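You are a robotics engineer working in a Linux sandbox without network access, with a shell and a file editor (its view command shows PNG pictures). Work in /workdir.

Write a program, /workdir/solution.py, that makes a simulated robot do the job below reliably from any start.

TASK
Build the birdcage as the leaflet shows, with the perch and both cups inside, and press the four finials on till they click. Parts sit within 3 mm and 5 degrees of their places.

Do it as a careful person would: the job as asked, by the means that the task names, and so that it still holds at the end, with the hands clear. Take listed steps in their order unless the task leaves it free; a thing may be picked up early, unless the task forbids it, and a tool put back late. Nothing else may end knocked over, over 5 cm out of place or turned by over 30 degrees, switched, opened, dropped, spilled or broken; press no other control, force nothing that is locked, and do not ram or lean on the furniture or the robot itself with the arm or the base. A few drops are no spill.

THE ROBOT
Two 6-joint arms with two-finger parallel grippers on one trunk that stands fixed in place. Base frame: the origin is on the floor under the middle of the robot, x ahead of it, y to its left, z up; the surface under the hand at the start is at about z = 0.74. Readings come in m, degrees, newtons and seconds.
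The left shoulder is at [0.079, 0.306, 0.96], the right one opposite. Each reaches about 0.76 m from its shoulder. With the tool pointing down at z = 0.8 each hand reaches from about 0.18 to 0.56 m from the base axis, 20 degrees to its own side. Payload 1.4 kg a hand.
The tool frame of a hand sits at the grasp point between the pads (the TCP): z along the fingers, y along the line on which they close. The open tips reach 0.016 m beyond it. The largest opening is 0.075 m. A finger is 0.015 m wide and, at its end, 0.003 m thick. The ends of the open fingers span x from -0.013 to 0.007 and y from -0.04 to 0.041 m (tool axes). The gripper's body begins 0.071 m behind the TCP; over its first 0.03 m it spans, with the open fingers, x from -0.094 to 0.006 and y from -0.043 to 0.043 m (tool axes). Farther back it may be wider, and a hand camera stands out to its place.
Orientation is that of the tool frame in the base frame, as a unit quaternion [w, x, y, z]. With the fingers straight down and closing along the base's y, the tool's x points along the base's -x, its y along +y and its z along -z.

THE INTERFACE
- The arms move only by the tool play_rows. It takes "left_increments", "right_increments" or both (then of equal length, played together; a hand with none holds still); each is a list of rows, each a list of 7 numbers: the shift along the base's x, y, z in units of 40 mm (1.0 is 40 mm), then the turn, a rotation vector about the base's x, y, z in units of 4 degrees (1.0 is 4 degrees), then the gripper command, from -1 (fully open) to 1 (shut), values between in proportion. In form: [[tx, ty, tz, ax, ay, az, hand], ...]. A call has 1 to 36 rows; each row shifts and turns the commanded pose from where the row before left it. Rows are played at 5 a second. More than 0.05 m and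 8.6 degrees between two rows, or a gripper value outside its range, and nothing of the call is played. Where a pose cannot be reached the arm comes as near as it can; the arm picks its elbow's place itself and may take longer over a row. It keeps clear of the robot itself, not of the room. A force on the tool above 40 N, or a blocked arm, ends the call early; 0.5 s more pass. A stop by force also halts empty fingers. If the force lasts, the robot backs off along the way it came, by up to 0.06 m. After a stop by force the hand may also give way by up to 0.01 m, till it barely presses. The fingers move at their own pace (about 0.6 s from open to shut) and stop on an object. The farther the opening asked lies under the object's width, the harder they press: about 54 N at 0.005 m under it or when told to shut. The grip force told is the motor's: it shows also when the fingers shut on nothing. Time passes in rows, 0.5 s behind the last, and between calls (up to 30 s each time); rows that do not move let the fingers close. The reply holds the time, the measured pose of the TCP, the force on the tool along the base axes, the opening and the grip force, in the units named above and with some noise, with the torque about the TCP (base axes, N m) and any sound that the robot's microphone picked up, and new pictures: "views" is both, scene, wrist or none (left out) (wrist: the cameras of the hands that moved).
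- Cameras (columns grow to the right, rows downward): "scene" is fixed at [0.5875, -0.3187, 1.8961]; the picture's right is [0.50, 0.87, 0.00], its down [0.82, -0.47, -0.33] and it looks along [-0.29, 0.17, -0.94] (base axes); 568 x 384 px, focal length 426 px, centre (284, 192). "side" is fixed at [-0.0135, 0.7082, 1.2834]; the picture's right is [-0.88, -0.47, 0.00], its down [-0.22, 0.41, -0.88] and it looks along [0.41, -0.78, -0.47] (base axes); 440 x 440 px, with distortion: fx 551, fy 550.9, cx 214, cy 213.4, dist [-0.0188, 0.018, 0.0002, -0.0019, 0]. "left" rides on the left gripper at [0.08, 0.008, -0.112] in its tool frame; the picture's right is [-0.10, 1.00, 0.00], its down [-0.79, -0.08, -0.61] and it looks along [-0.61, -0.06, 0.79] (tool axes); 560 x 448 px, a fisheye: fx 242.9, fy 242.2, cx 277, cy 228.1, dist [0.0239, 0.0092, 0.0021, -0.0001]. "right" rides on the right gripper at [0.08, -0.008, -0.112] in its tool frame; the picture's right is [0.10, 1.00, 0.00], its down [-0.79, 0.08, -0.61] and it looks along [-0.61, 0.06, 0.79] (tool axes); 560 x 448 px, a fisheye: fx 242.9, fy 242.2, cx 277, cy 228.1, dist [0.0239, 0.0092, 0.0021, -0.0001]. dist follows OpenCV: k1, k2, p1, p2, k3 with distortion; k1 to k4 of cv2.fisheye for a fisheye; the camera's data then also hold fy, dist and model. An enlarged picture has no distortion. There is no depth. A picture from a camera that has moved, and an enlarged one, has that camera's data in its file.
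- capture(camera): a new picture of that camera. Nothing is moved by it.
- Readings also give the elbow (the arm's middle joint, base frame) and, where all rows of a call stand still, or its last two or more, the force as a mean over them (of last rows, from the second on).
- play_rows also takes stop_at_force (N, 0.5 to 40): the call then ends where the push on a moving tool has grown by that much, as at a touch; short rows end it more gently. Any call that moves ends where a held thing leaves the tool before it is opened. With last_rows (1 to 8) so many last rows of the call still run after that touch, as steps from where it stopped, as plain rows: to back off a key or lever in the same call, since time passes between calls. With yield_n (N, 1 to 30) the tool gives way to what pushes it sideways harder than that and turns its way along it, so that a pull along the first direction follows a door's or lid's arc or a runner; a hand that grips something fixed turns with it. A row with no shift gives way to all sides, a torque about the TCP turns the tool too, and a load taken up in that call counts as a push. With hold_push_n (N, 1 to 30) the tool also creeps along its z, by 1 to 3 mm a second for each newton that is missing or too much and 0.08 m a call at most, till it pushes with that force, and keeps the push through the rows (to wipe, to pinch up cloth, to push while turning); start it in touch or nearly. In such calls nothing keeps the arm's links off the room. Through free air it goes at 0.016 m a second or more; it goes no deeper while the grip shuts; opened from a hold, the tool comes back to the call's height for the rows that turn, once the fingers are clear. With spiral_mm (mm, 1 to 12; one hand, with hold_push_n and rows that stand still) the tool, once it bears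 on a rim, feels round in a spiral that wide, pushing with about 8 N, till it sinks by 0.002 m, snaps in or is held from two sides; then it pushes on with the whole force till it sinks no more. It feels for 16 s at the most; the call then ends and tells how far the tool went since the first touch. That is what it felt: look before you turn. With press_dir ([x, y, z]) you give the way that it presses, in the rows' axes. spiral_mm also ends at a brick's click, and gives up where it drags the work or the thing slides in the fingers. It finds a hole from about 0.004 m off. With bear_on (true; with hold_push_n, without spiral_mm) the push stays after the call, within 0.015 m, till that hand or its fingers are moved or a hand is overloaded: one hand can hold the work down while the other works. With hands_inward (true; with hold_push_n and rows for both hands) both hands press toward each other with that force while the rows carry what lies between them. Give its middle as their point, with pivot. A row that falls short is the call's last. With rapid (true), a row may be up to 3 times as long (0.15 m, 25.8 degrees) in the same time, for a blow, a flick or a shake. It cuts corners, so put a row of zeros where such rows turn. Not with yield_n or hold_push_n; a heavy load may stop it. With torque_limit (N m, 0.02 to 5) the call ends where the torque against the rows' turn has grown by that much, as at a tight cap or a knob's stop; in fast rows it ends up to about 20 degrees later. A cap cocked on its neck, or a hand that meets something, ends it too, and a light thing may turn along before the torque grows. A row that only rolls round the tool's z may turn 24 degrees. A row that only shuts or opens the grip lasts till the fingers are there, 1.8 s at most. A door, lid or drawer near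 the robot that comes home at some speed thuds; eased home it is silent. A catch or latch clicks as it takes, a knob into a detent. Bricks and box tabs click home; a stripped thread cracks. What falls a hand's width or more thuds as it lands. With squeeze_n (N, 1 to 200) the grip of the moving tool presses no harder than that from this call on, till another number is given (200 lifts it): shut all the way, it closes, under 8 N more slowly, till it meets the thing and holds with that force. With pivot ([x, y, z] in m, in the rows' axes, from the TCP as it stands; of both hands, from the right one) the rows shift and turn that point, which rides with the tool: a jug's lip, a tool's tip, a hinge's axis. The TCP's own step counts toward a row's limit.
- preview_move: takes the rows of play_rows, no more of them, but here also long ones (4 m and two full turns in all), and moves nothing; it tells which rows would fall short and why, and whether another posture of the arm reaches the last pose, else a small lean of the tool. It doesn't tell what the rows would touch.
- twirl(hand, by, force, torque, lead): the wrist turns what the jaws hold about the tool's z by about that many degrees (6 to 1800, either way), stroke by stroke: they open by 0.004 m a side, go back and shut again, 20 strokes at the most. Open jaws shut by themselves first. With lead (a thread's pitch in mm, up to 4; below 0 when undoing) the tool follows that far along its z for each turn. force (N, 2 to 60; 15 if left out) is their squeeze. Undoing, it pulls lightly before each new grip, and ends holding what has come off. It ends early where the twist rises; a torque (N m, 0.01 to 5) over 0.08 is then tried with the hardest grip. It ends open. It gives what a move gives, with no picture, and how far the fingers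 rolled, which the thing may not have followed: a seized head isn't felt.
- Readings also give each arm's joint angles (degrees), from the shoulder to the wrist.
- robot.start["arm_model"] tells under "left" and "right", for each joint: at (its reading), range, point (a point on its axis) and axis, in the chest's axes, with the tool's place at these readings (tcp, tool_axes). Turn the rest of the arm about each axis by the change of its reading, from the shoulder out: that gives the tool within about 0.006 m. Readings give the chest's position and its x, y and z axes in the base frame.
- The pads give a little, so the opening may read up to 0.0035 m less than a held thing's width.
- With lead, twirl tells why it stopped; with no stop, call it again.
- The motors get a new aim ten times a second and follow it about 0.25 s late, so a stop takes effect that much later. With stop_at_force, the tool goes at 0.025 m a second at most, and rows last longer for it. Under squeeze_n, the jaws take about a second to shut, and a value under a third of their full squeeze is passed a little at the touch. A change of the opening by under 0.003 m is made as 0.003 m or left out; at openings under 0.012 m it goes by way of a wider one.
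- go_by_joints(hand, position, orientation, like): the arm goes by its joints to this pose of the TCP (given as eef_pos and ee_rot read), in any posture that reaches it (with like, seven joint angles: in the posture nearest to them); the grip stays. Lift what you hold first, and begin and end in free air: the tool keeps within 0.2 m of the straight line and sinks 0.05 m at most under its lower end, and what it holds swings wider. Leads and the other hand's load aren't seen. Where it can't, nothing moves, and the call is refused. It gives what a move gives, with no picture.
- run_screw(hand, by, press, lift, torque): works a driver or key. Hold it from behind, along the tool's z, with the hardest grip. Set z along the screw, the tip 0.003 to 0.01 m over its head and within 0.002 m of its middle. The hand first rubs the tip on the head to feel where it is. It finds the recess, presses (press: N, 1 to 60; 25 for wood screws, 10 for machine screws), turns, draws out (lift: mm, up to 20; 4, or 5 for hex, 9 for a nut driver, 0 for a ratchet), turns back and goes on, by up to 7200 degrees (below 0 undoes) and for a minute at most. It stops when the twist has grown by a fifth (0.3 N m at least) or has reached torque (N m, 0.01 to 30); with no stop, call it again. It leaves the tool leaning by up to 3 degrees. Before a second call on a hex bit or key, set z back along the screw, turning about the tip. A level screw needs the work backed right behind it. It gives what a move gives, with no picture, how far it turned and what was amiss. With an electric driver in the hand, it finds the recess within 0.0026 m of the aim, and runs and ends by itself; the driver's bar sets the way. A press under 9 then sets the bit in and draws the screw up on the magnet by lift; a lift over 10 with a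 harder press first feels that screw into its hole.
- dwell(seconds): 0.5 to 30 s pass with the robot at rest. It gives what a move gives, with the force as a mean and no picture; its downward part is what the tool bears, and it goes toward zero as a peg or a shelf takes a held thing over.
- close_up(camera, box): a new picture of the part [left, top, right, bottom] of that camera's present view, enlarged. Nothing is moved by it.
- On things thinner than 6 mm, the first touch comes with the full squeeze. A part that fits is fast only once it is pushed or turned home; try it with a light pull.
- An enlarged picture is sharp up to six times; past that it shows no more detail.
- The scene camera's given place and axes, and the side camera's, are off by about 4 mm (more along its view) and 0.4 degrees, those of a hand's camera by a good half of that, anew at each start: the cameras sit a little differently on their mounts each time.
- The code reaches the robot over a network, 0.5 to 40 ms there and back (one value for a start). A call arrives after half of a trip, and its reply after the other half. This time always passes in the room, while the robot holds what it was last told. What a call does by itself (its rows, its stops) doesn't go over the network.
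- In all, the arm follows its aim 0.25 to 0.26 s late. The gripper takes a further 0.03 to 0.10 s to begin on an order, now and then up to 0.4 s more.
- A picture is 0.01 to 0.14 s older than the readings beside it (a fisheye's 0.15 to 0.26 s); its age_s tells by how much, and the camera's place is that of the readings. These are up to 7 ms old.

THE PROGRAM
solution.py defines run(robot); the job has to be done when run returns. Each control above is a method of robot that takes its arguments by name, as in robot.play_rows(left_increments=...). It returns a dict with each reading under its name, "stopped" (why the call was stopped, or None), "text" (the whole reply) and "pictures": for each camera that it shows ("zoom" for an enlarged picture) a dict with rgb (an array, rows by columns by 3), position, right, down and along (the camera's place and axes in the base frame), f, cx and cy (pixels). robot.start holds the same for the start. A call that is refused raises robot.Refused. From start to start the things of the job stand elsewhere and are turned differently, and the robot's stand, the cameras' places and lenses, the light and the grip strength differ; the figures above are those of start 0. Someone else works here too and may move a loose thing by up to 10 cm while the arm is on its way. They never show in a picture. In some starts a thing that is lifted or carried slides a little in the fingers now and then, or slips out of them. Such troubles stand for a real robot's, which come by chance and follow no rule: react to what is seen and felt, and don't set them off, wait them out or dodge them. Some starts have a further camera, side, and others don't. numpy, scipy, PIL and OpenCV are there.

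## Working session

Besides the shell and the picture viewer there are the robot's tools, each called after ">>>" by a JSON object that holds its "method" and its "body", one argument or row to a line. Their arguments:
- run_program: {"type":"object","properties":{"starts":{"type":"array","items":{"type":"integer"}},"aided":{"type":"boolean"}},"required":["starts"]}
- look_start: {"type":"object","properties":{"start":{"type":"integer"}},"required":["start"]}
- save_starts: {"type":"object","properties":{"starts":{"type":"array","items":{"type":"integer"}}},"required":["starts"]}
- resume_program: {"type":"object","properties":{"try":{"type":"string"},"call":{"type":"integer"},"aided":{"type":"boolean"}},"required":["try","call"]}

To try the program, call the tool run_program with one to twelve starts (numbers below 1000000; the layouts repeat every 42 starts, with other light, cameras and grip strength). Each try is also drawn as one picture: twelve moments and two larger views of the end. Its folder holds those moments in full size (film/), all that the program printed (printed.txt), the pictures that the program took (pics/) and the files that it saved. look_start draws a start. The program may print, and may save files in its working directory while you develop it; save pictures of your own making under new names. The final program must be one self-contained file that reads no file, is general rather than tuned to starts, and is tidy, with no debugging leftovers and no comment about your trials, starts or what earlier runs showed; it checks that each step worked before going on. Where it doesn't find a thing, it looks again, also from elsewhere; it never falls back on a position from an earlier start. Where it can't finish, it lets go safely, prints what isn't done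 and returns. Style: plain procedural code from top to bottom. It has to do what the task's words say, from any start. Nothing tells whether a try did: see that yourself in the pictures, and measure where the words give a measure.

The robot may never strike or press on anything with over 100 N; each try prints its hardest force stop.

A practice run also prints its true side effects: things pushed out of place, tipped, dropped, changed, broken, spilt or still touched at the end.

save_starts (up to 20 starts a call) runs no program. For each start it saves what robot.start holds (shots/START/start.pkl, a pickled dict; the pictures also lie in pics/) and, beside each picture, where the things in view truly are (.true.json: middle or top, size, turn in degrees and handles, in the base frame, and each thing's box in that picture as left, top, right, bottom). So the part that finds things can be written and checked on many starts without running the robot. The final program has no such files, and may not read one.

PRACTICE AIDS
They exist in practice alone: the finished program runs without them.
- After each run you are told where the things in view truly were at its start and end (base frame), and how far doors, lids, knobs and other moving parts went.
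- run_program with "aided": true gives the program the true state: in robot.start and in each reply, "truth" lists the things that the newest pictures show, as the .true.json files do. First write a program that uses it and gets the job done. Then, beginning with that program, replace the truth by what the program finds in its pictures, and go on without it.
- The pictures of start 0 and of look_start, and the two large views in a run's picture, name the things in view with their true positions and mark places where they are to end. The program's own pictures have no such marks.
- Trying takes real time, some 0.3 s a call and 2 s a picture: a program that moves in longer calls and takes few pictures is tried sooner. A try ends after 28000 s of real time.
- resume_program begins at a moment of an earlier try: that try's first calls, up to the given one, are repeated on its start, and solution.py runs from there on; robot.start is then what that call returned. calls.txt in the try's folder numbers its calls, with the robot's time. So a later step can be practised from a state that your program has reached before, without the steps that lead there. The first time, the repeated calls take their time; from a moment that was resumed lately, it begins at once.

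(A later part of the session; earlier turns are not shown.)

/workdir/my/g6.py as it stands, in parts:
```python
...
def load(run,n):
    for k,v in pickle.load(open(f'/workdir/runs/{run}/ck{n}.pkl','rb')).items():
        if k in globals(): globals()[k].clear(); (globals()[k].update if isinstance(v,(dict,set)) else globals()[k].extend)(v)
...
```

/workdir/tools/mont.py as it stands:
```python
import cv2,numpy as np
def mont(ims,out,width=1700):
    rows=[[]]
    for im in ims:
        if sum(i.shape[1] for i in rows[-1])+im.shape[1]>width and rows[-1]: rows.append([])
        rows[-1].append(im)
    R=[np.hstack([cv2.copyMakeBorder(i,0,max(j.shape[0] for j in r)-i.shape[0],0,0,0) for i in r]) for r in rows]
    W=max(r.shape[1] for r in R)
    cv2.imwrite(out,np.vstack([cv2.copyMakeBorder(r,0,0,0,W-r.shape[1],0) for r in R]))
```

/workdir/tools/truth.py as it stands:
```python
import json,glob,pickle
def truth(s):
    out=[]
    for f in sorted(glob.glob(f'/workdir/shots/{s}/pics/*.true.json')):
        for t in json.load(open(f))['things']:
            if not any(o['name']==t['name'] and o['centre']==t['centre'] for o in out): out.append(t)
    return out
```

```bash
cd /workdir && cat src/75_handling* && cat src/90_job*
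```

```text
# ---------------------------------------------------------------- taking and setting down

def settle(robot, hand, T):
    """Creep to a true tool pose against the joints' friction; where the fingertips bear on something, ease off."""
    for _ in range(3):
        if ARMS[hand]['force'][2] < 10 and norm(true_tool(hand)[:3, 3] - T[:3, 3]) > MM:
            play(robot, hand, [aimed(hand) + 0.6 * (posture(hand, T) - joints(hand, ARMS[hand]['read']))])
    if ARMS[hand]['force'][2] >= 10:
        unload(robot, hand)


def commanded(hand):
    return true_tool(hand, aimed(hand))


def nudge(robot, hand, move, step=0.01, **options):
    """Move the commanded pose by a motion of the world, which keeps its lead over the friction."""
    T = commanded(hand)
    return play(robot, hand, paced(hand, [aimed(hand), *posture(hand, between(T, move @ T, 4))], step), **options)


def lift(robot, hand, height, **options):
    return nudge(robot, hand, raised(commanded(hand), height) @ inv(commanded(hand)), **options)


def levers(hand):
    """How far the tool rises for a radian of each joint."""
    heights = frames(hand, aimed(hand) + 1e-6 * np.eye(7, 6))[-1][:, 2, 3]
    return (heights[:6] - heights[6]) / 1e-6


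def give(hand):
    """How far the soft joints give for each newton that the hand presses down with."""
    return (levers(hand) ** 2 / STIFFNESS).sum()


def press_down(robot, hand, depth, force):
    """Lower the hand by up to this depth, in small steps, till it bears with this force."""
    longest = np.clip(7 * give(hand), 1.5 * MM, 3.5 * MM)
    for step in np.diff(np.linspace(0, depth, int(np.ceil(max(depth, 0) / longest)) + 1)):
        if ARMS[hand]['force'][2] > force:
            break
        if play(robot, hand, posture(hand, between(commanded(hand), shift(-step * Z) @ commanded(hand), 2))):
            break


def unload(robot, hand):
    """Take back the push that the soft joints store."""
    if ARMS[hand]['force'][2] > 4:
        nudge(robot, hand, shift((ARMS[hand]['force'][2] - 2) * give(hand) * Z), 0.005)


def see(robot, hand, names, slack, least=0.4):
    """Find things with a hand's camera, small ones also in a close-up."""
    cam, points = snapshot(robot, hand), corners_of(bodies_of(names))
    cams = [cam] if np.ptp(points, axis=0).max() > 0.06 else [cam, enlarged(robot, hand, cam, points)]
    if not locate(hand, cams, names, slack, least):
        lose(names[0])


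def see_rest(robot, hand, name, T):
    """Look closely at how a small part near this pose has come to rest; gives its pose, or None."""
    rests, guess = rests_of(name)[1], footing(name, T)
    favour = np.array([0.2 * (angle((guess @ rest)[:3, 2], T[:3, 2]) < 30 * DEG) for rest in rests])
    variants = [[(shape_of(name), rest)] for rest in rests]
    share, k, found = examine(robot, hand, snapshot(robot, hand), guess, variants, favour)
    return found @ rests[k] if share > 0.45 else None


def lose(name):
    """Forget a thing that is not where it was, with what stands on it, so that it is looked for anew."""
    for gone in cage() if name == 'floor' else ['rack', *racked()] if name in racked() else [name]:
        del THINGS[gone]
    raise Trouble(f'the {name} is not where it was')


def cage():
    return ['floor', *PLACED]


def see_load(hand, cams, slack=0.0):
    """Find how the load sits between the fingers: about as it was gripped, unless it has clearly slid or swung.

    Slack (mm) is given with pictures of the other hand. Only those show how far it has slid down."""
    arm, tool = ARMS[hand], true_tool(hand)
    name, screens = arm['load'][0], [PLATFORM] + [(part, shift(-3 * MM * Z) @ T) for part, T in bodies_of(THINGS)]
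    pad, T = tool @ shift(grip_of(name)['pad']), tool @ arm['gripped']

    def seen(drop, shifts, turns):
        twists = np.vstack([freedom(pad, np.hypot(shifts, slack), np.hypot(turns, slack / 3)),
                            freedom(T, turns=(0, 0, 3 * (name == 'roof')))])
        found = fit(cams, [(shape_of(name), shift(-drop * Z) @ T)], twists, screens)
        pose = found['move'] @ shift(-drop * Z) @ T
        possible = not drop or found['count'] > 25 and pose[2, 3] > arm['plan']['goal'][2, 3] - 5 * MM
        return found['share'] * possible, inv(tool) @ pose

    share, held = seen(0, (1, 0.4, 1), (0.5, 1, 0.5))
    if share < (0.72 if slack else 0.62):
        drops, shifts = ((0.002, 0.01, 0.02), (3, 0.6, 3)) if slack else ((0, 0), (1.6, 0.6, 1))
        slid = max((seen(drop, shifts, (1.2, 5, 1.2)) for drop in drops), key=lambda s: s[0])
        if slid[0] > max(share + (0.05 if slack else 0.12), 0.45):
            share, held = slid
            arm['gripped'] = held
    if share > 0.3:
        arm['load'] = (name, held)
    if share > 0.55 and (slack or name == 'roof'):
        arm['gripped'] = held


def take(robot, plan):
    """Come down on a thing, looking on the way, grip it and lift it."""
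    name, hand, grasp = plan['name'], plan['hand'], plan['grasp']
    arm, grip = ARMS[hand], grip_of(name)
    park(robot, other(hand))
    arm['grip'] = 1 - 2 * (grip['opening'] + plan['askew']) / WIDEST
    travel(robot, hand, posture(hand, raised(THINGS[name] @ grasp, HOVER)))
    if name in loose() and len(rests_of(name)[1]) > 1:
        expected = THINGS.pop(name)
        seen = see_rest(robot, hand, name, expected)
        if seen is not None:
            THINGS[name] = seen
        if seen is None or angle(seen[:3, 2], expected[:3, 2]) > 20 * DEG:
            raise Trouble(f'the {name} does not lie as it seemed')
    if name not in tumbled():
        see(robot, hand, [name] + [n for n in ['rack', *racked()] if name in racked() and n != name], 2.5)
    elif see_fallen(robot, hand, name, 5) > 15 * DEG:
        raise Trouble(f'the {name} does not lie as it seemed')
    line(robot, hand, raised(THINGS[name] @ grasp, 0.022))
    if name not in tumbled():
        see(robot, hand, [name], 1.0, 0.25 if name in racked() else 0.4)
    else:
        see_fallen(robot, hand, name, 1.5)
    line(robot, hand, THINGS[name] @ grasp, 0.01)
    settle(robot, hand, THINGS[name] @ grasp)
    press_down(robot, hand, 0.002 * toppled(name), 4)
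    held = inv(true_tool(hand)) @ THINGS[name]
    set_grip(robot, hand, 0, squeeze_n=grip['squeeze'])
    if abs(arm['opening'] - grip['width'] + MM) > 3.5 * MM + plan['askew']:
        set_grip(robot, hand, grip['opening'] + plan['askew'], squeeze_n=200)
        lift(robot, hand, HOVER)
        lose(name)
    arm['gripped'] = shift((held - inv(grasp))[:3, 3] * [1, 0, 1]) @ inv(grasp)
    arm['load'] = (name, arm['gripped'])
    arm['plan'] = dict(plan, start=THINGS.pop(name), tries=0)
    if lift(robot, hand, grip['lift']):
        raise Trouble(f'the {name} does not lift')
    if name in FALLEN:
        draw_back(robot, hand)


def let_go(robot, hand, T):
    """Open the hand, leaving its load at T, and draw it up or, from a pinch, straight back."""
    arm, name = ARMS[hand], ARMS[hand]['load'][0]
    unload(robot, hand)
    opening, back = grip_of(name)['opening'], -1.3 * true_tool(hand)[:3, 2] if toppled(name) else Z
    arm['load'], THINGS[name] = None, T
    set_grip(robot, hand, opening, squeeze_n=200)
    nudge(robot, hand, shift(0.03 * back), 0.012)


def set_down(robot, hand, goal):
    """Carry the load to a place on the table or in the rack, and let it go there once it stands."""
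    arm, name = ARMS[hand], ARMS[hand]['load'][0]
    slotted = name in IN_RACK and gap(carried(goal, np.array([[0, 0, -MM, 0]])), bodies_of(['rack'])) < 0
    over, force = (0.02, 3) if slotted else (0.008, 6) if name in IN_RACK else (0.003, 3)
    if slotted and toppled(name):       # the corner under the fingers goes in first
        stile = inv(arm['load'][1])[0, 3]
        goal = goal @ about(stile * X, np.sign(stile) * 3.5 * DEG * Y)
    travel(robot, hand, posture(hand, shift(0.035 * Z) @ goal @ inv(arm['load'][1])))
    cams = [snapshot(robot, hand)]
    if slotted:
        locate(hand, cams, ['rack', *racked()], 0.5)
    see_load(hand, cams)
    for attempt in range(12 if slotted else 1):
        stray = RNG.normal(size=3) * [1, 1, 0] * min(attempt, 2) * MM
        line(robot, hand, shift(over * Z + stray) @ goal @ inv(arm['load'][1]), 0.008)
        press_down(robot, hand, over + 0.02, force)
        if load_pose(hand)[2, 3] < goal[2, 3] + 6 * MM:
            break
    let_go(robot, hand, goal)


def put_down(robot, hand, goal):
    """Set the load on the table, and look at how it has come to rest."""
    name = ARMS[hand]['load'][0]
    set_down(robot, hand, goal)
    if name in CUPS + FINIALS:
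        seen = see_rest(robot, hand, name, THINGS.pop(name))
        if seen is not None:
            THINGS[name] = seen
    elif name in tumbled():
        see_fallen(robot, hand, name, 3)
    else:
        see(robot, hand, [name], 3)


def pull_floor(robot, plan):
    """Hook the fingertips into a recess and slide the floor over the table; it then has to be found anew."""
    hand = plan['hand']
    park(robot, other(hand))
    ARMS[hand]['grip'] = 1 - 2 * 0.004 / WIDEST
    travel(robot, hand, posture(hand, shift(0.03 * Z) @ THINGS['floor'] @ plan['hook']))
    see(robot, hand, ['floor'], 2.5)
    line(robot, hand, THINGS['floor'] @ plan['hook'], 0.008)
    settle(robot, hand, THINGS['floor'] @ plan['hook'])
    del THINGS['floor']
    nudge(robot, hand, shift(plan['way']), 0.006, stop_at_force=25)
    nudge(robot, hand, shift(-0.008 * unit(plan['way'])))
    nudge(robot, hand, shift(HOVER * Z))
    line(robot, hand, shift(0.03 * Z) @ commanded(hand))


def draw_back(robot, hand):
    """Raise a hand, with what it holds, till it is clear of everything."""
    arm = ARMS[hand]
    unload(robot, hand)
    heights = np.arange(0, 0.2, 0.01)
    q = posture(hand, np.array([raised(commanded(hand), h) for h in heights]))
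    count = np.argmax(np.r_[leeway(q) < 0, True])
    room = room_for(hand, q[:count], arm['opening'], surroundings(hand), arm['load']) if count else [0]
    height = heights[np.argmax(np.minimum(room, 0.012))]
    if height and lift(robot, hand, height, stop_at_force=20) and arm['load']:
        let_go(robot, hand, load_pose(hand))        # it is stuck fast


# ---------------------------------------------------------------- the job

STEPS = [CUPS, ['perch'], POSTS, PANELS[:3], ['door panel'], ['roof'], FINIALS]


def learn_arms(robot):
    rack = ['rack', *IN_RACK]
    for hand, sights in (('right', [['floor'], ['roof'], ['floor']]), ('left', [['floor'], rack, rack, ['floor']])):
        park(robot, other(hand))
        calibrate(robot, hand, [(names, 2) for names in sights])


def deliver(robot, hand):
    """Bring a hand's load where its plan says; after three failures, back to where it came from."""
    plan = ARMS[hand]['plan']
    plan['tries'] += 1
    if plan['tries'] > 3:
        put_down(robot, hand, plan['start'])
    elif 'seat' in plan:
        fit_load(robot, hand, plan['seat'])
    else:
        put_down(robot, hand, plan['goal'])


def carry_out(robot, plan):
    if plan['name'] in racked():
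        BEFORE[plan['name']] = from_above(robot)
    SPOILT.append(THINGS[plan['name']] @ plan['grasp'])
    take(robot, plan)
    deliver(robot, plan['hand'])
    SPOILT.pop()


def lay_floor(robot, goal, moves):
    """One move toward laying the floor at its place, with the small parts standing clear; true when it is so."""
    names = [name for name in moves if moves[name] < 5 and awkward(name, goal)]
    plan = next(filter(None, (plan_aside(name, goal) for name in names)), None)
    if plan:
        moves[plan['name']] += 1
    elif norm(THINGS['floor'][:3, 3] - goal[:3, 3]) < 0.012 and angle(THINGS['floor'][:3, 0], goal[:3, 0]) < 6 * DEG:
        return True
    else:
        survey(robot, anew=True)
        if any(moves[name] < 5 and awkward(name, goal) and name not in names for name in moves):
            return False
        plan = plan_floor(goal) or plan_pull(goal)
    if not plan:
        raise Trouble('the floor cannot be brought to its place')
    (pull_floor if 'hook' in plan else carry_out)(robot, plan)
    return False


def plan_small(name):
    """Fit a cup or a finial or, where that cannot be done from where it is, move it."""
    floor = THINGS['floor']
    goals = floor @ np.vstack(SEATS[kind_of(name)][free_seats(name)])
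    plan = None if lies(name) else plan_move(name, goals, approach_of(name))
    return dict(plan, seat=inv(floor) @ plan['goal']) if plan else plan_aside(name, floor)


def plans_for(names):
    """Moves toward fitting these parts of the rack, best first: what has fallen is set upright when there is room."""
    def fittings(names):
        return [dict(plan, seat=inv(THINGS['floor']) @ plan['goal']) for plan in rehearse(names, {})]

    leaning = [name for name in tumbled() if angle(THINGS[name][:3, 2], Z) > 12 * DEG]
    yield from map(plan_upright, leaning)
    yield from fittings([name for name in names if name not in leaning])
    yield from map(plan_upright, [name for name in tumbled() if name not in leaning])
    yield from fittings([name for name in names if name not in FALLEN])


def add_one(robot, step):
    """One move toward fitting these parts; true when all of them are in."""
    names = [name for name in step if name not in PLACED]
    if not names:
        return True
    plans = plans_for(names) if names[0] in IN_RACK else map(plan_small, sorted(names, key=lies, reverse=True))
    plan = next(filter(None, plans), None)
    if not plan:
        raise Trouble('out of reach: ' + ', '.join(names))
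    carry_out(robot, plan)
    return False


def persist(robot, action, *arguments):
    """Repeat an action till it gives a result; after a mishap, back off, look round and finish what was begun."""
    mishaps = 0
    for _ in range(40):
        try:
            for hand in ARMS if mishaps else []:
                draw_back(robot, hand)
            survey(robot)
            for hand in [hand for hand in ARMS if ARMS[hand]['load']]:
                deliver(robot, hand)
                survey(robot)
            result = action(robot, *arguments)
            if result is not False:
                return result
            mishaps = 0
        except (Trouble, robot.Refused, np.linalg.LinAlgError) as trouble:
            mishaps += 1
            if mishaps > 6:
                raise Trouble(str(trouble))
    raise Trouble('the work makes no headway')


def withdraw(robot):
    """Put back whatever the hands still hold, and take them clear."""
    for hand, arm in ARMS.items():
        for _ in range(3):
            with contextlib.suppress(Trouble, robot.Refused):
                draw_back(robot, hand)
                if arm['load']:
                    set_down(robot, hand, arm['plan']['start'])
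                park(robot, hand)
                break


def run(robot):
    wake(robot)
    try:
        persist(robot, learn_arms)
        persist(robot, lay_floor, work_place(), dict.fromkeys(FINIALS + CUPS, 0))
        for step in STEPS:
            persist(robot, add_one, step)
    except Exception as trouble:        # whatever it was, the hands are to end empty and clear
        print(f'Given up: {trouble}. Not fitted:', ', '.join(name for name in sum(STEPS, []) if name not in PLACED))
    withdraw(robot)
```

```bash
cd /workdir && cat src/50_motion* && cat src/25_parts* | sed -n 95,199p
```

```text
# ---------------------------------------------------------------- moving the arms

ARMS = {}       # per hand: commanded and read pose, grip, load, and the errors of its readings
THINGS = {}     # name -> pose, of all that stands on the table or in the cage
PLACED = {}     # name -> pose on the cage's floor, of the parts that are built in
FALLEN = set()  # names of the things that have got out of hand, and may lie any way up
SPOILT = []     # tool poses of the grasps that have led to a mishap
BEFORE = {}     # name -> the picture from above, just before that part was taken from the rack

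# The errors: joint offsets, a twist of the base, a twist of the tool, and one that holds only nearby.
ERROR_SPREAD = np.r_[np.array([1.5, 2.5, 2.5, 3.5, 2.5, 2.5]) * DEG, [7 * MM] * 3, [0.4 * DEG] * 3,
                     [3 * MM] * 3, [0.7 * DEG] * 3, [1.2 * MM] * 3, [0.3 * DEG] * 3]
PARKED = np.array([60, -30, 110, 70, 0, 0]) * DEG


class Trouble(Exception):
    """A step went wrong and has to be looked at anew."""


def reading(reply, hand):
    T = shift(reply[hand + '_eef_pos'])
    T[:3, :3] = Rotation.from_quat(np.roll(reply[hand + '_ee_rot'], -1)).as_matrix()
    return T


def take_readings(reply):
    for hand, arm in ARMS.items():
        arm.update(read=reading(reply, hand), opening=reply[hand + '_opening'],
                   force=np.array(reply[hand + '_force']))


def true_tool(hand, q=None, error=None):
    """Where the tool really is at these joint readings, by default the present ones."""
    e = ARMS[hand]['error'] if error is None else error
    q = joints(hand, ARMS[hand]['read']) if q is None else q
    return twist(e[6:12]) @ frames(hand, q + e[:6])[-1] @ twist(e[12:18] + e[18:])


def posture(hand, T):
    """The joint readings that really bring the tool to these poses."""
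    e = ARMS[hand]['error']
    return joints(hand, inv(twist(e[6:12])) @ T @ inv(twist(e[12:18] + e[18:]))) - e[:6]


def play(robot, hand, postures, **options):
    """Command the postures, one a row; gives the reason if the robot stopped early."""
    arm, rows = ARMS[hand], []
    if leeway(np.array(postures)).min() < min(leeway(aimed(hand)), 0) - DEG:
        raise Trouble(f'the {hand} arm cannot reach so far')
    for T in frames(hand, np.array(postures))[-1]:
        way, swing = (T - arm['aim'])[:3, 3], rotation_of(T @ inv(arm['aim']))
        rows.append([*way / 0.04, *swing / (4 * DEG), arm['grip']])
        arm['aim'] = T
    for k in range(0, len(rows), 36):
        reply = robot.play_rows(**{hand + '_increments': np.array(rows[k:k + 36]).tolist()}, **options)
        take_readings(reply)
        arm['heard'] += reply['text']
        stopped = reply['stopped'] or ('out of reach' if 'out of reach' in reply['text'] else None)
        if stopped:
            arm['aim'] = arm['read']
        if arm['load'] and arm['opening'] < grip_of(arm['load'][0])['width'] / 2:
            name, arm['load'] = arm['load'][0], None
            FALLEN.add(name)
            raise Trouble(f'the {name} slipped out of the fingers')
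        if stopped:
            return stopped
    return None


def aimed(hand):
    return joints(hand, ARMS[hand]['aim'])


def between(a, b, count):
    """Poses from just after a up to b on the straight line."""
    way = rotation_of(b @ inv(a))
    return np.array([shift(s * (b[:3, 3] - a[:3, 3])) @ about(a[:3, 3], s * way) @ a
                     for s in (np.arange(count) + 1) / count])


def paced(hand, path, step):
    """Rows along a chain of postures, gentle at both ends."""
    dense = np.vstack([np.linspace(a, b, 30, endpoint=False) for a, b in zip(path, path[1:])] + [path[-1]])
    T = frames(hand, dense)[-1]
    turns = Rotation.from_matrix(T[1:, :3, :3] @ np.swapaxes(T[:-1, :3, :3], 1, 2)).magnitude()
    turns = np.maximum(turns, np.abs(np.diff(dense, axis=0)).max(1))
    cost = np.r_[0, np.cumsum(np.maximum(norm(np.diff(T[:, :3, 3], axis=0)) / step, turns / (7 * DEG)))]
    speeds = [min(1, 0.35 * (k + 1), 0.35 * (count - k)) for count in [int(cost[-1]) + 3] for k in range(count)]
    marks = np.cumsum(speeds) / sum(speeds) * cost[-1]
    return np.stack([np.interp(marks, cost, column) for column in dense.T], 1)


def go(robot, hand, path, step=0.035):
    """Move through free air along a chain of postures."""
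    stopped = play(robot, hand, paced(hand, [aimed(hand), *path], step))
    if stopped:
        raise Trouble(f'the {hand} arm was stopped: {stopped}')
    arm = ARMS[hand]        # the robot's own aim creeps away from the sum of the rows, so follow it
    arm['aim'] = between(arm['aim'], arm['read'], 4)[0]


def line(robot, hand, T, step=0.015):
    go(robot, hand, posture(hand, between(true_tool(hand, aimed(hand)), T, 6)), step)


def set_grip(robot, hand, opening, **options):
    ARMS[hand]['grip'] = float(np.clip(1 - 2 * opening / WIDEST, -1, 1))
    return play(robot, hand, [aimed(hand)], **options)


def bodies_of(names):
    return [(shape_of(name), THINGS[name]) for name in names]


def arm_bodies(hand, q=None):
    e = ARMS[hand]['error']
    links = frames(hand, (joints(hand, ARMS[hand]['read']) if q is None else q) + e[:6])
    return [(part, twist(e[6:12]) @ links[k]) for k, part in ARM_BULK.items()]


def load_pose(hand):
    return true_tool(hand) @ ARMS[hand]['load'][1]


def load_bodies(hand):
    return [(shape_of(ARMS[hand]['load'][0]), load_pose(hand))] if ARMS[hand]['load'] else []


def toppled(name):
    """Whether a part of the rack lies on its side, or lay so when it was picked up."""
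    poses = [arm['plan']['start'] for arm in ARMS.values() if arm['load'] and arm['load'][0] == name]
    return name in IN_RACK and (poses + [THINGS.get(name, np.eye(4))])[0][2, 2] < 0.75


def other(hand):
    return 'left' if hand == 'right' else 'right'


def obstacles(*but):
    return [TABLE_TOP, TRUNK] + bodies_of(name for name in THINGS if name not in but)


def surroundings(hand):
    return obstacles() + arm_bodies(other(hand)) + load_bodies(other(hand))


def room_for(hand, q, opening, bodies, load=None):
    """The least gap that the arm and its load, as (name, pose in the tool), leave in each posture.

    The robot guards its trunk by its readings, so postures that read as near to it count as tight."""
    e, balls = ARMS[hand]['error'], hand_balls(hand, opening)
    as_read = gap(carried(frames(hand, q)[-1], balls), [TRUNK])
    if load:
        balls = np.vstack([balls, carried(load[1], part_balls(shape_of(load[0])))])
    return np.min([np.maximum(as_read, as_read / 4 + 4 * MM),
                   gap(carried(true_tool(hand, q), balls), bodies + [SHOULDERS]),
                   gap(carried(twist(e[6:12]), arm_balls(hand, q + e[:6])), bodies)], 0)


def free_path(hand, goal, margin):
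    """Postures that lead to the goal, straight or by a way point or two; None if none are found.

    They keep a margin to everything, which may shrink toward the ends."""
    arm, start = ARMS[hand], aimed(hand)
    bodies = surroundings(hand)
    ends = np.array([start, goal])
    end_room, end_place = room_for(hand, ends, arm['opening'], bodies, arm['load']), true_tool(hand, ends)[:, :3, 3]

    def clear(a, b):
        q = np.linspace(a, b, int(np.abs(b - a).max() / (2 * DEG)) + 2)
        away = norm(true_tool(hand, q)[:, None, :3, 3] - end_place)
        need = np.minimum((np.minimum(end_room, end_room * 0.7) - MM + 7.5 * margin * away).min(1), margin)
        return all((room_for(hand, q[k], arm['opening'], bodies, arm['load']) > need[k]).all()
                   for k in (slice(2, None, 5), slice(None)) if len(q[k]))

    if clear(start, goal):
        return [goal]
    reached = [[start], [goal]]
    for attempt in range(400):
        side = attempt % 2
        wide = min(attempt / 60, 1.5)
        T = shift(RNG.normal(size=3) * 0.05 * wide + Z * (0.03 + 0.012 * (attempt % 17))) @ true_tool(hand, ends[side])
        way = posture(hand, T) + RNG.normal(size=6) * 0.1 * wide
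        if leeway(way) < 0:
            way = ends[side] + (PARKED * [0, 1, 1, 1, 1, 1] - ends[side]) * [0, 1, 1, 1, 1, 0] * RNG.uniform(0.1, 1)
        if clear(ends[side], way):
            reached[side].append(way)
            for across in reached[1 - side][:1] + reached[1 - side][1:][-3:]:
                if clear(way, across):
                    return [across, way, goal] if side else [way, across, goal]
    return None


def travel(robot, hand, goal):
    """Go to a posture by a roomy way, resting at its corners; big loads, which may sag and swing, get more room."""
    load = ARMS[hand]['load']
    if np.abs(goal - aimed(hand)).max() < 1.5 * DEG:
        return
    margins = (0.048, 0.04, 0.03, 0.02) if load and load[0] in [*IN_RACK, 'roof'] else (0.03, 0.02)
    path = next(filter(None, (free_path(hand, goal, margin) for margin in margins)), None)
    if not path:
        raise Trouble(f'the {hand} arm finds no free way')
    for corner in path:
        go(robot, hand, [corner], 0.03 if load else 0.04)


def park(robot, hand):
    travel(robot, hand, PARKED * [SIDE[hand], 1, 1, 1, 1, 1])



def rack_shape():
    """The panels' rack with the posts' holder and the perch's stand, from under the first panel."""
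    part = shape()
    blocks = [((-96, -15, 0), (96, 153, 18.5)), ((-36, 180, 0), (56, 268, 22)), ((-127, 192, 0), (-83, 236, 22))]
    for low, high in blocks:
        box(part, low, high, 'brown', 5)
    return finish(part, *blocks)


def leaflet_shape():
    """The leaning card, from the middle of its foot."""
    part, face = shape(), unit(np.array([-271, 0, 140.0]))
    solid(part, [(x, y, z) for x, z in ((0, 0), (140, 271), (142, 0)) for y in (-212, 212)])
    edge(part, (0, -212, 0), (0, 212, 0), face, -Z, 'cream', 8)
    for k in (-1, 1):
        edge(part, (0, 212 * k, 0), (140, 212 * k, 271), face, k * Y, 'cream', 8)
    return finish(part, *[((z * 0.48 - 4, -218, z), (220, 218, z + 30)) for z in range(0, 290, 30)])


def finger_shape(half):
    """Both fingers in the tool's frame at this half opening."""
    part = shape()
    front = [(6.37, 2.6, 14.58), (6.37, 5.28, 0), (6.37, 7.43, -12), (6.37, 13.74, -27), (6.37, 23.3, -50)]
    back = [(-4.51, 0, 14.58), (-17.54, 0, 0), (-27.98, 0, -17), (-38.29, 0, -33), (-80, 0, -50)]
    for side in (1, -1):
        a, b = ([(x, side * (half + y), z) for x, y, z in rim] for rim in (front, back))
        solid(part, a + b + [(x, side * half, z) for x, _, z in a])
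        for k in range(4):
            edge(part, a[k], a[k + 1], X, side * Y, 'black', 1.5)
        for k in range(3):
            edge(part, b[k], b[k + 1], -side * Y, unit(Z - X), 'black', 1.5)
        edge(part, b[0], (6.37, side * half, 14.58), -side * Y, Z, 'black', 1.5)
        edge(part, a[0], (6.37, side * half, 14.58), X, Z, 'black', 1.5)
    return finish(part)


SHAPES = {'floor': floor_shape(), 'rack': rack_shape(), 'roof': roof_shape(), 'perch': perch_shape(),
          'post': post_shape(), 'finial': finial_shape(), 'seed cup': cup_shape('yellow'),
          'water cup': cup_shape('blue'), 'door panel': panel_shape(169), 'long panel': panel_shape(169),
          'short panel': panel_shape(119), 'leaflet': leaflet_shape()}
IN_RACK = {'door panel': place(0, 0, 0.006), 'long panel': place(0, 0.046, 0.006),
           'short panel 1': place(0, 0.092, 0.006), 'short panel 2': place(0, 0.138, 0.006),
           'post 1': place(-0.018, 0.198, 0.022, -90 * DEG), 'post 2': place(-0.018, 0.25, 0.022, -90 * DEG),
           'post 3': place(0.038, 0.198, 0.022, -90 * DEG), 'post 4': place(0.038, 0.25, 0.022, -90 * DEG),
           'perch': place(-0.105, 0.214, 0.022, 90 * DEG)}

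CUPS = list(RECESSES)
POSTS = [f'post {k}' for k in (1, 2, 3, 4)]
PANELS = ['long panel', 'short panel 1', 'short panel 2', 'door panel']
FINIALS = [f'finial {k}' for k in (1, 2, 3, 4)]
ROUND = range(0, 360, 15)


def seats(spots, z, yaws):
    return np.array([[place(x * MM, y * MM, z * MM, yaw * DEG) for yaw in yaws] for x, y in spots])


# Where each kind of part belongs on the floor, as the leaflet shows it: per seat, the ways it may be turned.
ROOF_LEVEL = FLOOR_TOP + POST_HEIGHT
SEATS = {**{name: seats([spot], FLOOR_TOP - RECESS_DEPTH, ROUND) for name, spot in RECESSES.items()},
         'perch': seats([PERCH_HOLE], FLOOR_TOP, (0, 180)),
         'post': np.vstack([seats([corner], FLOOR_TOP, [90 * k]) for k, corner in enumerate(CORNERS)]),
         'long panel': seats([(0, 65)], FLOOR_TOP, (0, 180)), 'door panel': seats([(0, -65)], FLOOR_TOP, (0, 180)),
         'short panel': seats([(-90, 0), (90, 0)], FLOOR_TOP, (90, 270)),
         'roof': seats([(0, 0)], ROOF_LEVEL, (0, 180)), 'finial': seats(CORNERS, ROOF_LEVEL + ROOF_PLATE, ROUND)}

# Per kind: the gripped point, the yaws to grip it from, where the pads meet it, its width there, the opening
# to come with, how high to lift it, how far it slides into its seat (mm and degrees), and the squeeze (N).
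GRIPS = {'floor': ((0, -28, 20.5), (90, 270), (1, 0, 11), 63, 75, 30, 0, 200),
         'cup': ((0, 0, 23.5), ROUND, (-2, 0, 6), 36, 56, 30, RECESS_DEPTH, 30),
         'perch': ((0, 0, 59), (0, 180), (-6, 0, -9), 13, 34, 35, 15, 200),
         'post': ((0, 0, 108), (0, 90, 180, 270), (-4, 0, 0), 20, 38, 35, 16, 200),
         'panel': ((0, 0, 121), (0, 180), (-7, 0, -6), 8, 24, 40, POST_HEIGHT, 200),
         'roof': ((0, 0, 69), ROUND, (-3, 0, 4), 26, 50, 30, 20, 200),
         'finial': ((0, 0, 9), ROUND, (1, 0, 11), 18, 32, 30, 12, 200)}

# The same for parts of the rack that have toppled: they are pinched with the fingertips, a panel by a stile.
PINCHES = {'perch': ((0, 0, 32), (90, 270), (1, 0, 10.5), 12, 30, 35, 15, 200),
           'post': ((0, 0, 80), (0, 90, 180, 270), (1, 0, 8), 20, 40, 35, 16, 200),
           **{kind: ((stile, 0, 60), (90, 270), (1, 0, 12.5), 10, 18, 35, POST_HEIGHT, 200)
              for kind, stile in (('long panel', 79.7), ('door panel', 79.7), ('short panel', 54.7))}}


def kind_of(name):
    return name.rstrip(' 1234')


def shape_of(name):
    return SHAPES[kind_of(name)]


def grip_of(name):
    entry = PINCHES[kind_of(name)] if toppled(name) else GRIPS[kind_of(name).split()[-1]]
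    point, yaws, pad, width, opening, lift, depth, squeeze = entry
    return {'point': np.array(point) * MM, 'yaws': np.array(yaws) * DEG, 'pad': np.array(pad) * MM, 'width': width * MM,
            'opening': opening * MM, 'lift': lift * MM, 'depth': depth * MM, 'squeeze': squeeze}


def lying(name):
    """A round part on its side, with its top toward x."""
    grip = grip_of(name)
    return shift(grip['width'] / 2 * Z) @ turn(90 * DEG * Y) @ shift(-grip['point'])
```

```bash
cd /workdir && cat tools/dev.py | head -40; cat > my/i1.py <<'EOF'
exec(open('/workdir/tools/dev.py').read())
import json,glob
for s in range(0,46):
    j=json.load(open(glob.glob(f'/workdir/shots/{s}/pics/*scene.true.json')[0]))
    if s==0: print(str(j)[:600])
    break
EOF
python3 my/i1.py; sed -n 1,60p tools/mock.py
```

```text
import glob,sys,pickle,time,json,os
sys.path.insert(0,'/workdir/tools')
for f in sorted(glob.glob('/workdir/src/*.py')): exec(compile(open(f).read(),f,'exec'))
from mont import mont
from truth import truth
np.set_printoptions(precision=4,suppress=True,linewidth=200)
def draw(cam,bodies,others=(),scale=1,im=None,col=(255,0,255),meas=False):
    if im is None: im=cv2.resize(cam['rgb'][...,::-1].copy(),None,fx=scale,fy=scale,interpolation=cv2.INTER_CUBIC)
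    e=expected_edges(cam,list(bodies),list(others)+cam.get('screens',[]),np.eye(6))
    if not len(e['pixels']): return im
    o,c=measure(cam,e,2)
    for p,oo,cc in zip(e['pixels'],o,c):
        k=col if not meas else ((0,255,0) if abs(oo)<.9 and cc>.4 else (0,0,255))
        x,y=((p+.5)*scale-.5).round().astype(int); im[max(y,0):y+1+(scale>1),max(x,0):x+1+(scale>1)]=k
    return im
_IDX={}
def refit(run,n):
    """inputs of fit number n of a run: cams,bodies,twists,others,wide,result"""
    run='/workdir/runs/'+run
    if run not in _IDX:
        _IDX[run]=(pickle.load(open(run+'/fits.pkl','rb')),{int(cv2.imread(f)[::4,::4].sum()):f for f in glob.glob(run+'/pics/*.png')})
    F,I=_IDX[run]; c,*rest=F[n]
    return ([dict(x,rgb=cv2.imread(I[x['sum']])[...,::-1].copy(),maps={}) for x in c],*rest)
{'time_s': 0.0, 'things': [{'name': 'cage floor', 'centre': [0.375, -0.081, 0.752], 'size': [0.212, 0.162, 0.024], 'yaw': -94.0, 'tilt': 0, 'foot_top_z': [0.74, 0.764], 'box': [284, 188, 367, 272]}, {'name': 'grooved post', 'centre': [0.387, 0.321, 0.829], 'size': [0.02, 0.02, 0.166], 'yaw': -90.0, 'tilt': 0, 'foot_top_z': [0.746, 0.912], 'box': [437, 141, 461, 169]}, {'name': 'grooved post', 'centre': [0.443, 0.321, 0.829], 'size': [0.02, 0.02, 0.166], 'yaw': -90.0, 'tilt': 0, 'foot_top_z': [0.746, 0.912], 'box': [449, 158, 474, 185]}, {'name': 'grooved post', 'centre': [0.387, 0.269, 0.829],
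"""Kinematic stand-in for the robot: runs solution.py's logic with perfect vision. usage: mock.py [-v] starts..."""
import sys,os,pickle,time,json
sys.path.insert(0,'/workdir/tools')
from truth import truth
verbose='-v' in sys.argv
os.makedirs('/tmp/mock%d'%os.getpid(),exist_ok=True); os.chdir('/tmp/mock%d'%os.getpid())
exec(compile(open('/tmp/sol_mock.py' if os.environ.get('OMP_NUM_THREADS') else '/workdir/solution.py').read(),'solution.py','exec'))
WID={'floor':.063,'roof':.026,'perch':.013,'post':.02,'finial':.018,'seed cup':.036,'water cup':.036}
class Mock:
    class Refused(Exception): pass
    def __init__(s,n):
        s.start=pickle.load(open(f'/workdir/shots/{n}/start.pkl','rb')); s.T={h:reading(s.start,h) for h in SIDE}; s.o={h:.075 for h in SIDE}; s.clock=0; s.pics=0; s.held={h:None for h in SIDE}
        s.m={h:inv(s.T[h])@camera(s.start['pictures'][h])['T'] for h in SIDE}
    def rep(s):
        r={'stopped':None,'text':'','clock':s.clock,'pictures':{}}
        for h,T in s.T.items(): r.update({h+'_eef_pos':T[:3,3],h+'_ee_rot':np.roll(Rotation.from_matrix(T[:3,:3]).as_quat(),1),h+'_opening':s.o[h],h+'_force':[0,0,0],h+'_torque':[0,0,0],h+'_gripper_force':0})
        return r
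    def play_rows(s,**k):
        for h in SIDE:
            R=k.get(h+'_increments')
            if R is None: continue
            assert 0<len(R)<=36; s.clock+=.2*len(R)+.5
            for r in np.array(R):
                assert norm(r[:3])*.04<=.05 and norm(r[3:6])*4<=8.6 and abs(r[6])<=1,r
                s.T[h]=shift(r[:3]*.04)@about(s.T[h][:3,3],r[3:6]*4*DEG)@s.T[h]
                assert leeway(joints(h,s.T[h]))>-1e-3,('limit',h,joints(h,s.T[h])/DEG)
                o=(1-r[6])/2*.075
                if s.held[h] and o>s.held[h]: s.held[h]=None
                if o<.001 and not s.held[h]:
                    c=[(gap(np.r_[apply(s.T[h],[0,0,.006]),0][None,None],bodies_of([n]))[0],n) for n in THINGS if n not in('rack','leaflet')]
                    d,n=min(c)
                    if d<.004: s.held[h]=WID.get(kind_of(n),.008)
                s.o[h]=s.held[h] or o
        r=s.rep()
        if any(ARMS[h]['load'] and 'finial' in ARMS[h]['load'][0] for h in SIDE) and s.T[h][2,3]>.89: r['text']='snap'
        return r
    def pic(s,c):
        s.pics+=1; p=dict(s.start['pictures'][c])
        if c in SIDE: T=s.T[c]@s.m[c]; p.update(position=T[:3,3],right=T[:3,0],down=T[:3,1],along=T[:3,2])
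        return p
    def capture(s,camera): return {'pictures':{camera:s.pic(camera)}}
    def close_up(s,camera,box): return {'pictures':{'zoom':s.pic(camera)}}
    def dwell(s,seconds): s.clock+=seconds; return s.rep()
def fit(cams,bodies,twists,others=(),wide=True):
    return {'move':np.eye(4),'share':.9,'count':100,'twist':np.zeros(6),'unsure':twists*.2}
def lay(n):
    t=truth(n); W={}; g=lambda nm:[place(*x['centre'][:2],TABLE,x['yaw']*DEG) for x in t if x['name']==nm]
    W['floor']=g('cage floor')[0]; W['roof']=g('cage roof')[0]; W['rack']=g('door panel')[0]; W['leaflet']=W['rack']@place(.19,-.14,0)
    for c in('seed cup','water cup'):
        if g(c): W[c]=g(c)[0]
    F=[T@lying('finial') for T in g('finial')]
    for nm,T in zip(FINIALS,F): W[nm]=T
    r=np.random.default_rng(n)
    for nm in FINIALS+['seed cup','water cup']:
        while nm not in W:
            T=place(r.uniform(.22,.6),r.uniform(-.4,.1),TABLE,r.uniform(0,7))
            if gap(np.r_[T[:3,3]+.01*Z,0][None,None],[(shape_of(k),v) for k,v in W.items()])[0]>.04: W[nm]=T@lying('finial') if 'fin' in nm else T
    return W
def spot(robot,source,cam,names):
    for nm in names:
```

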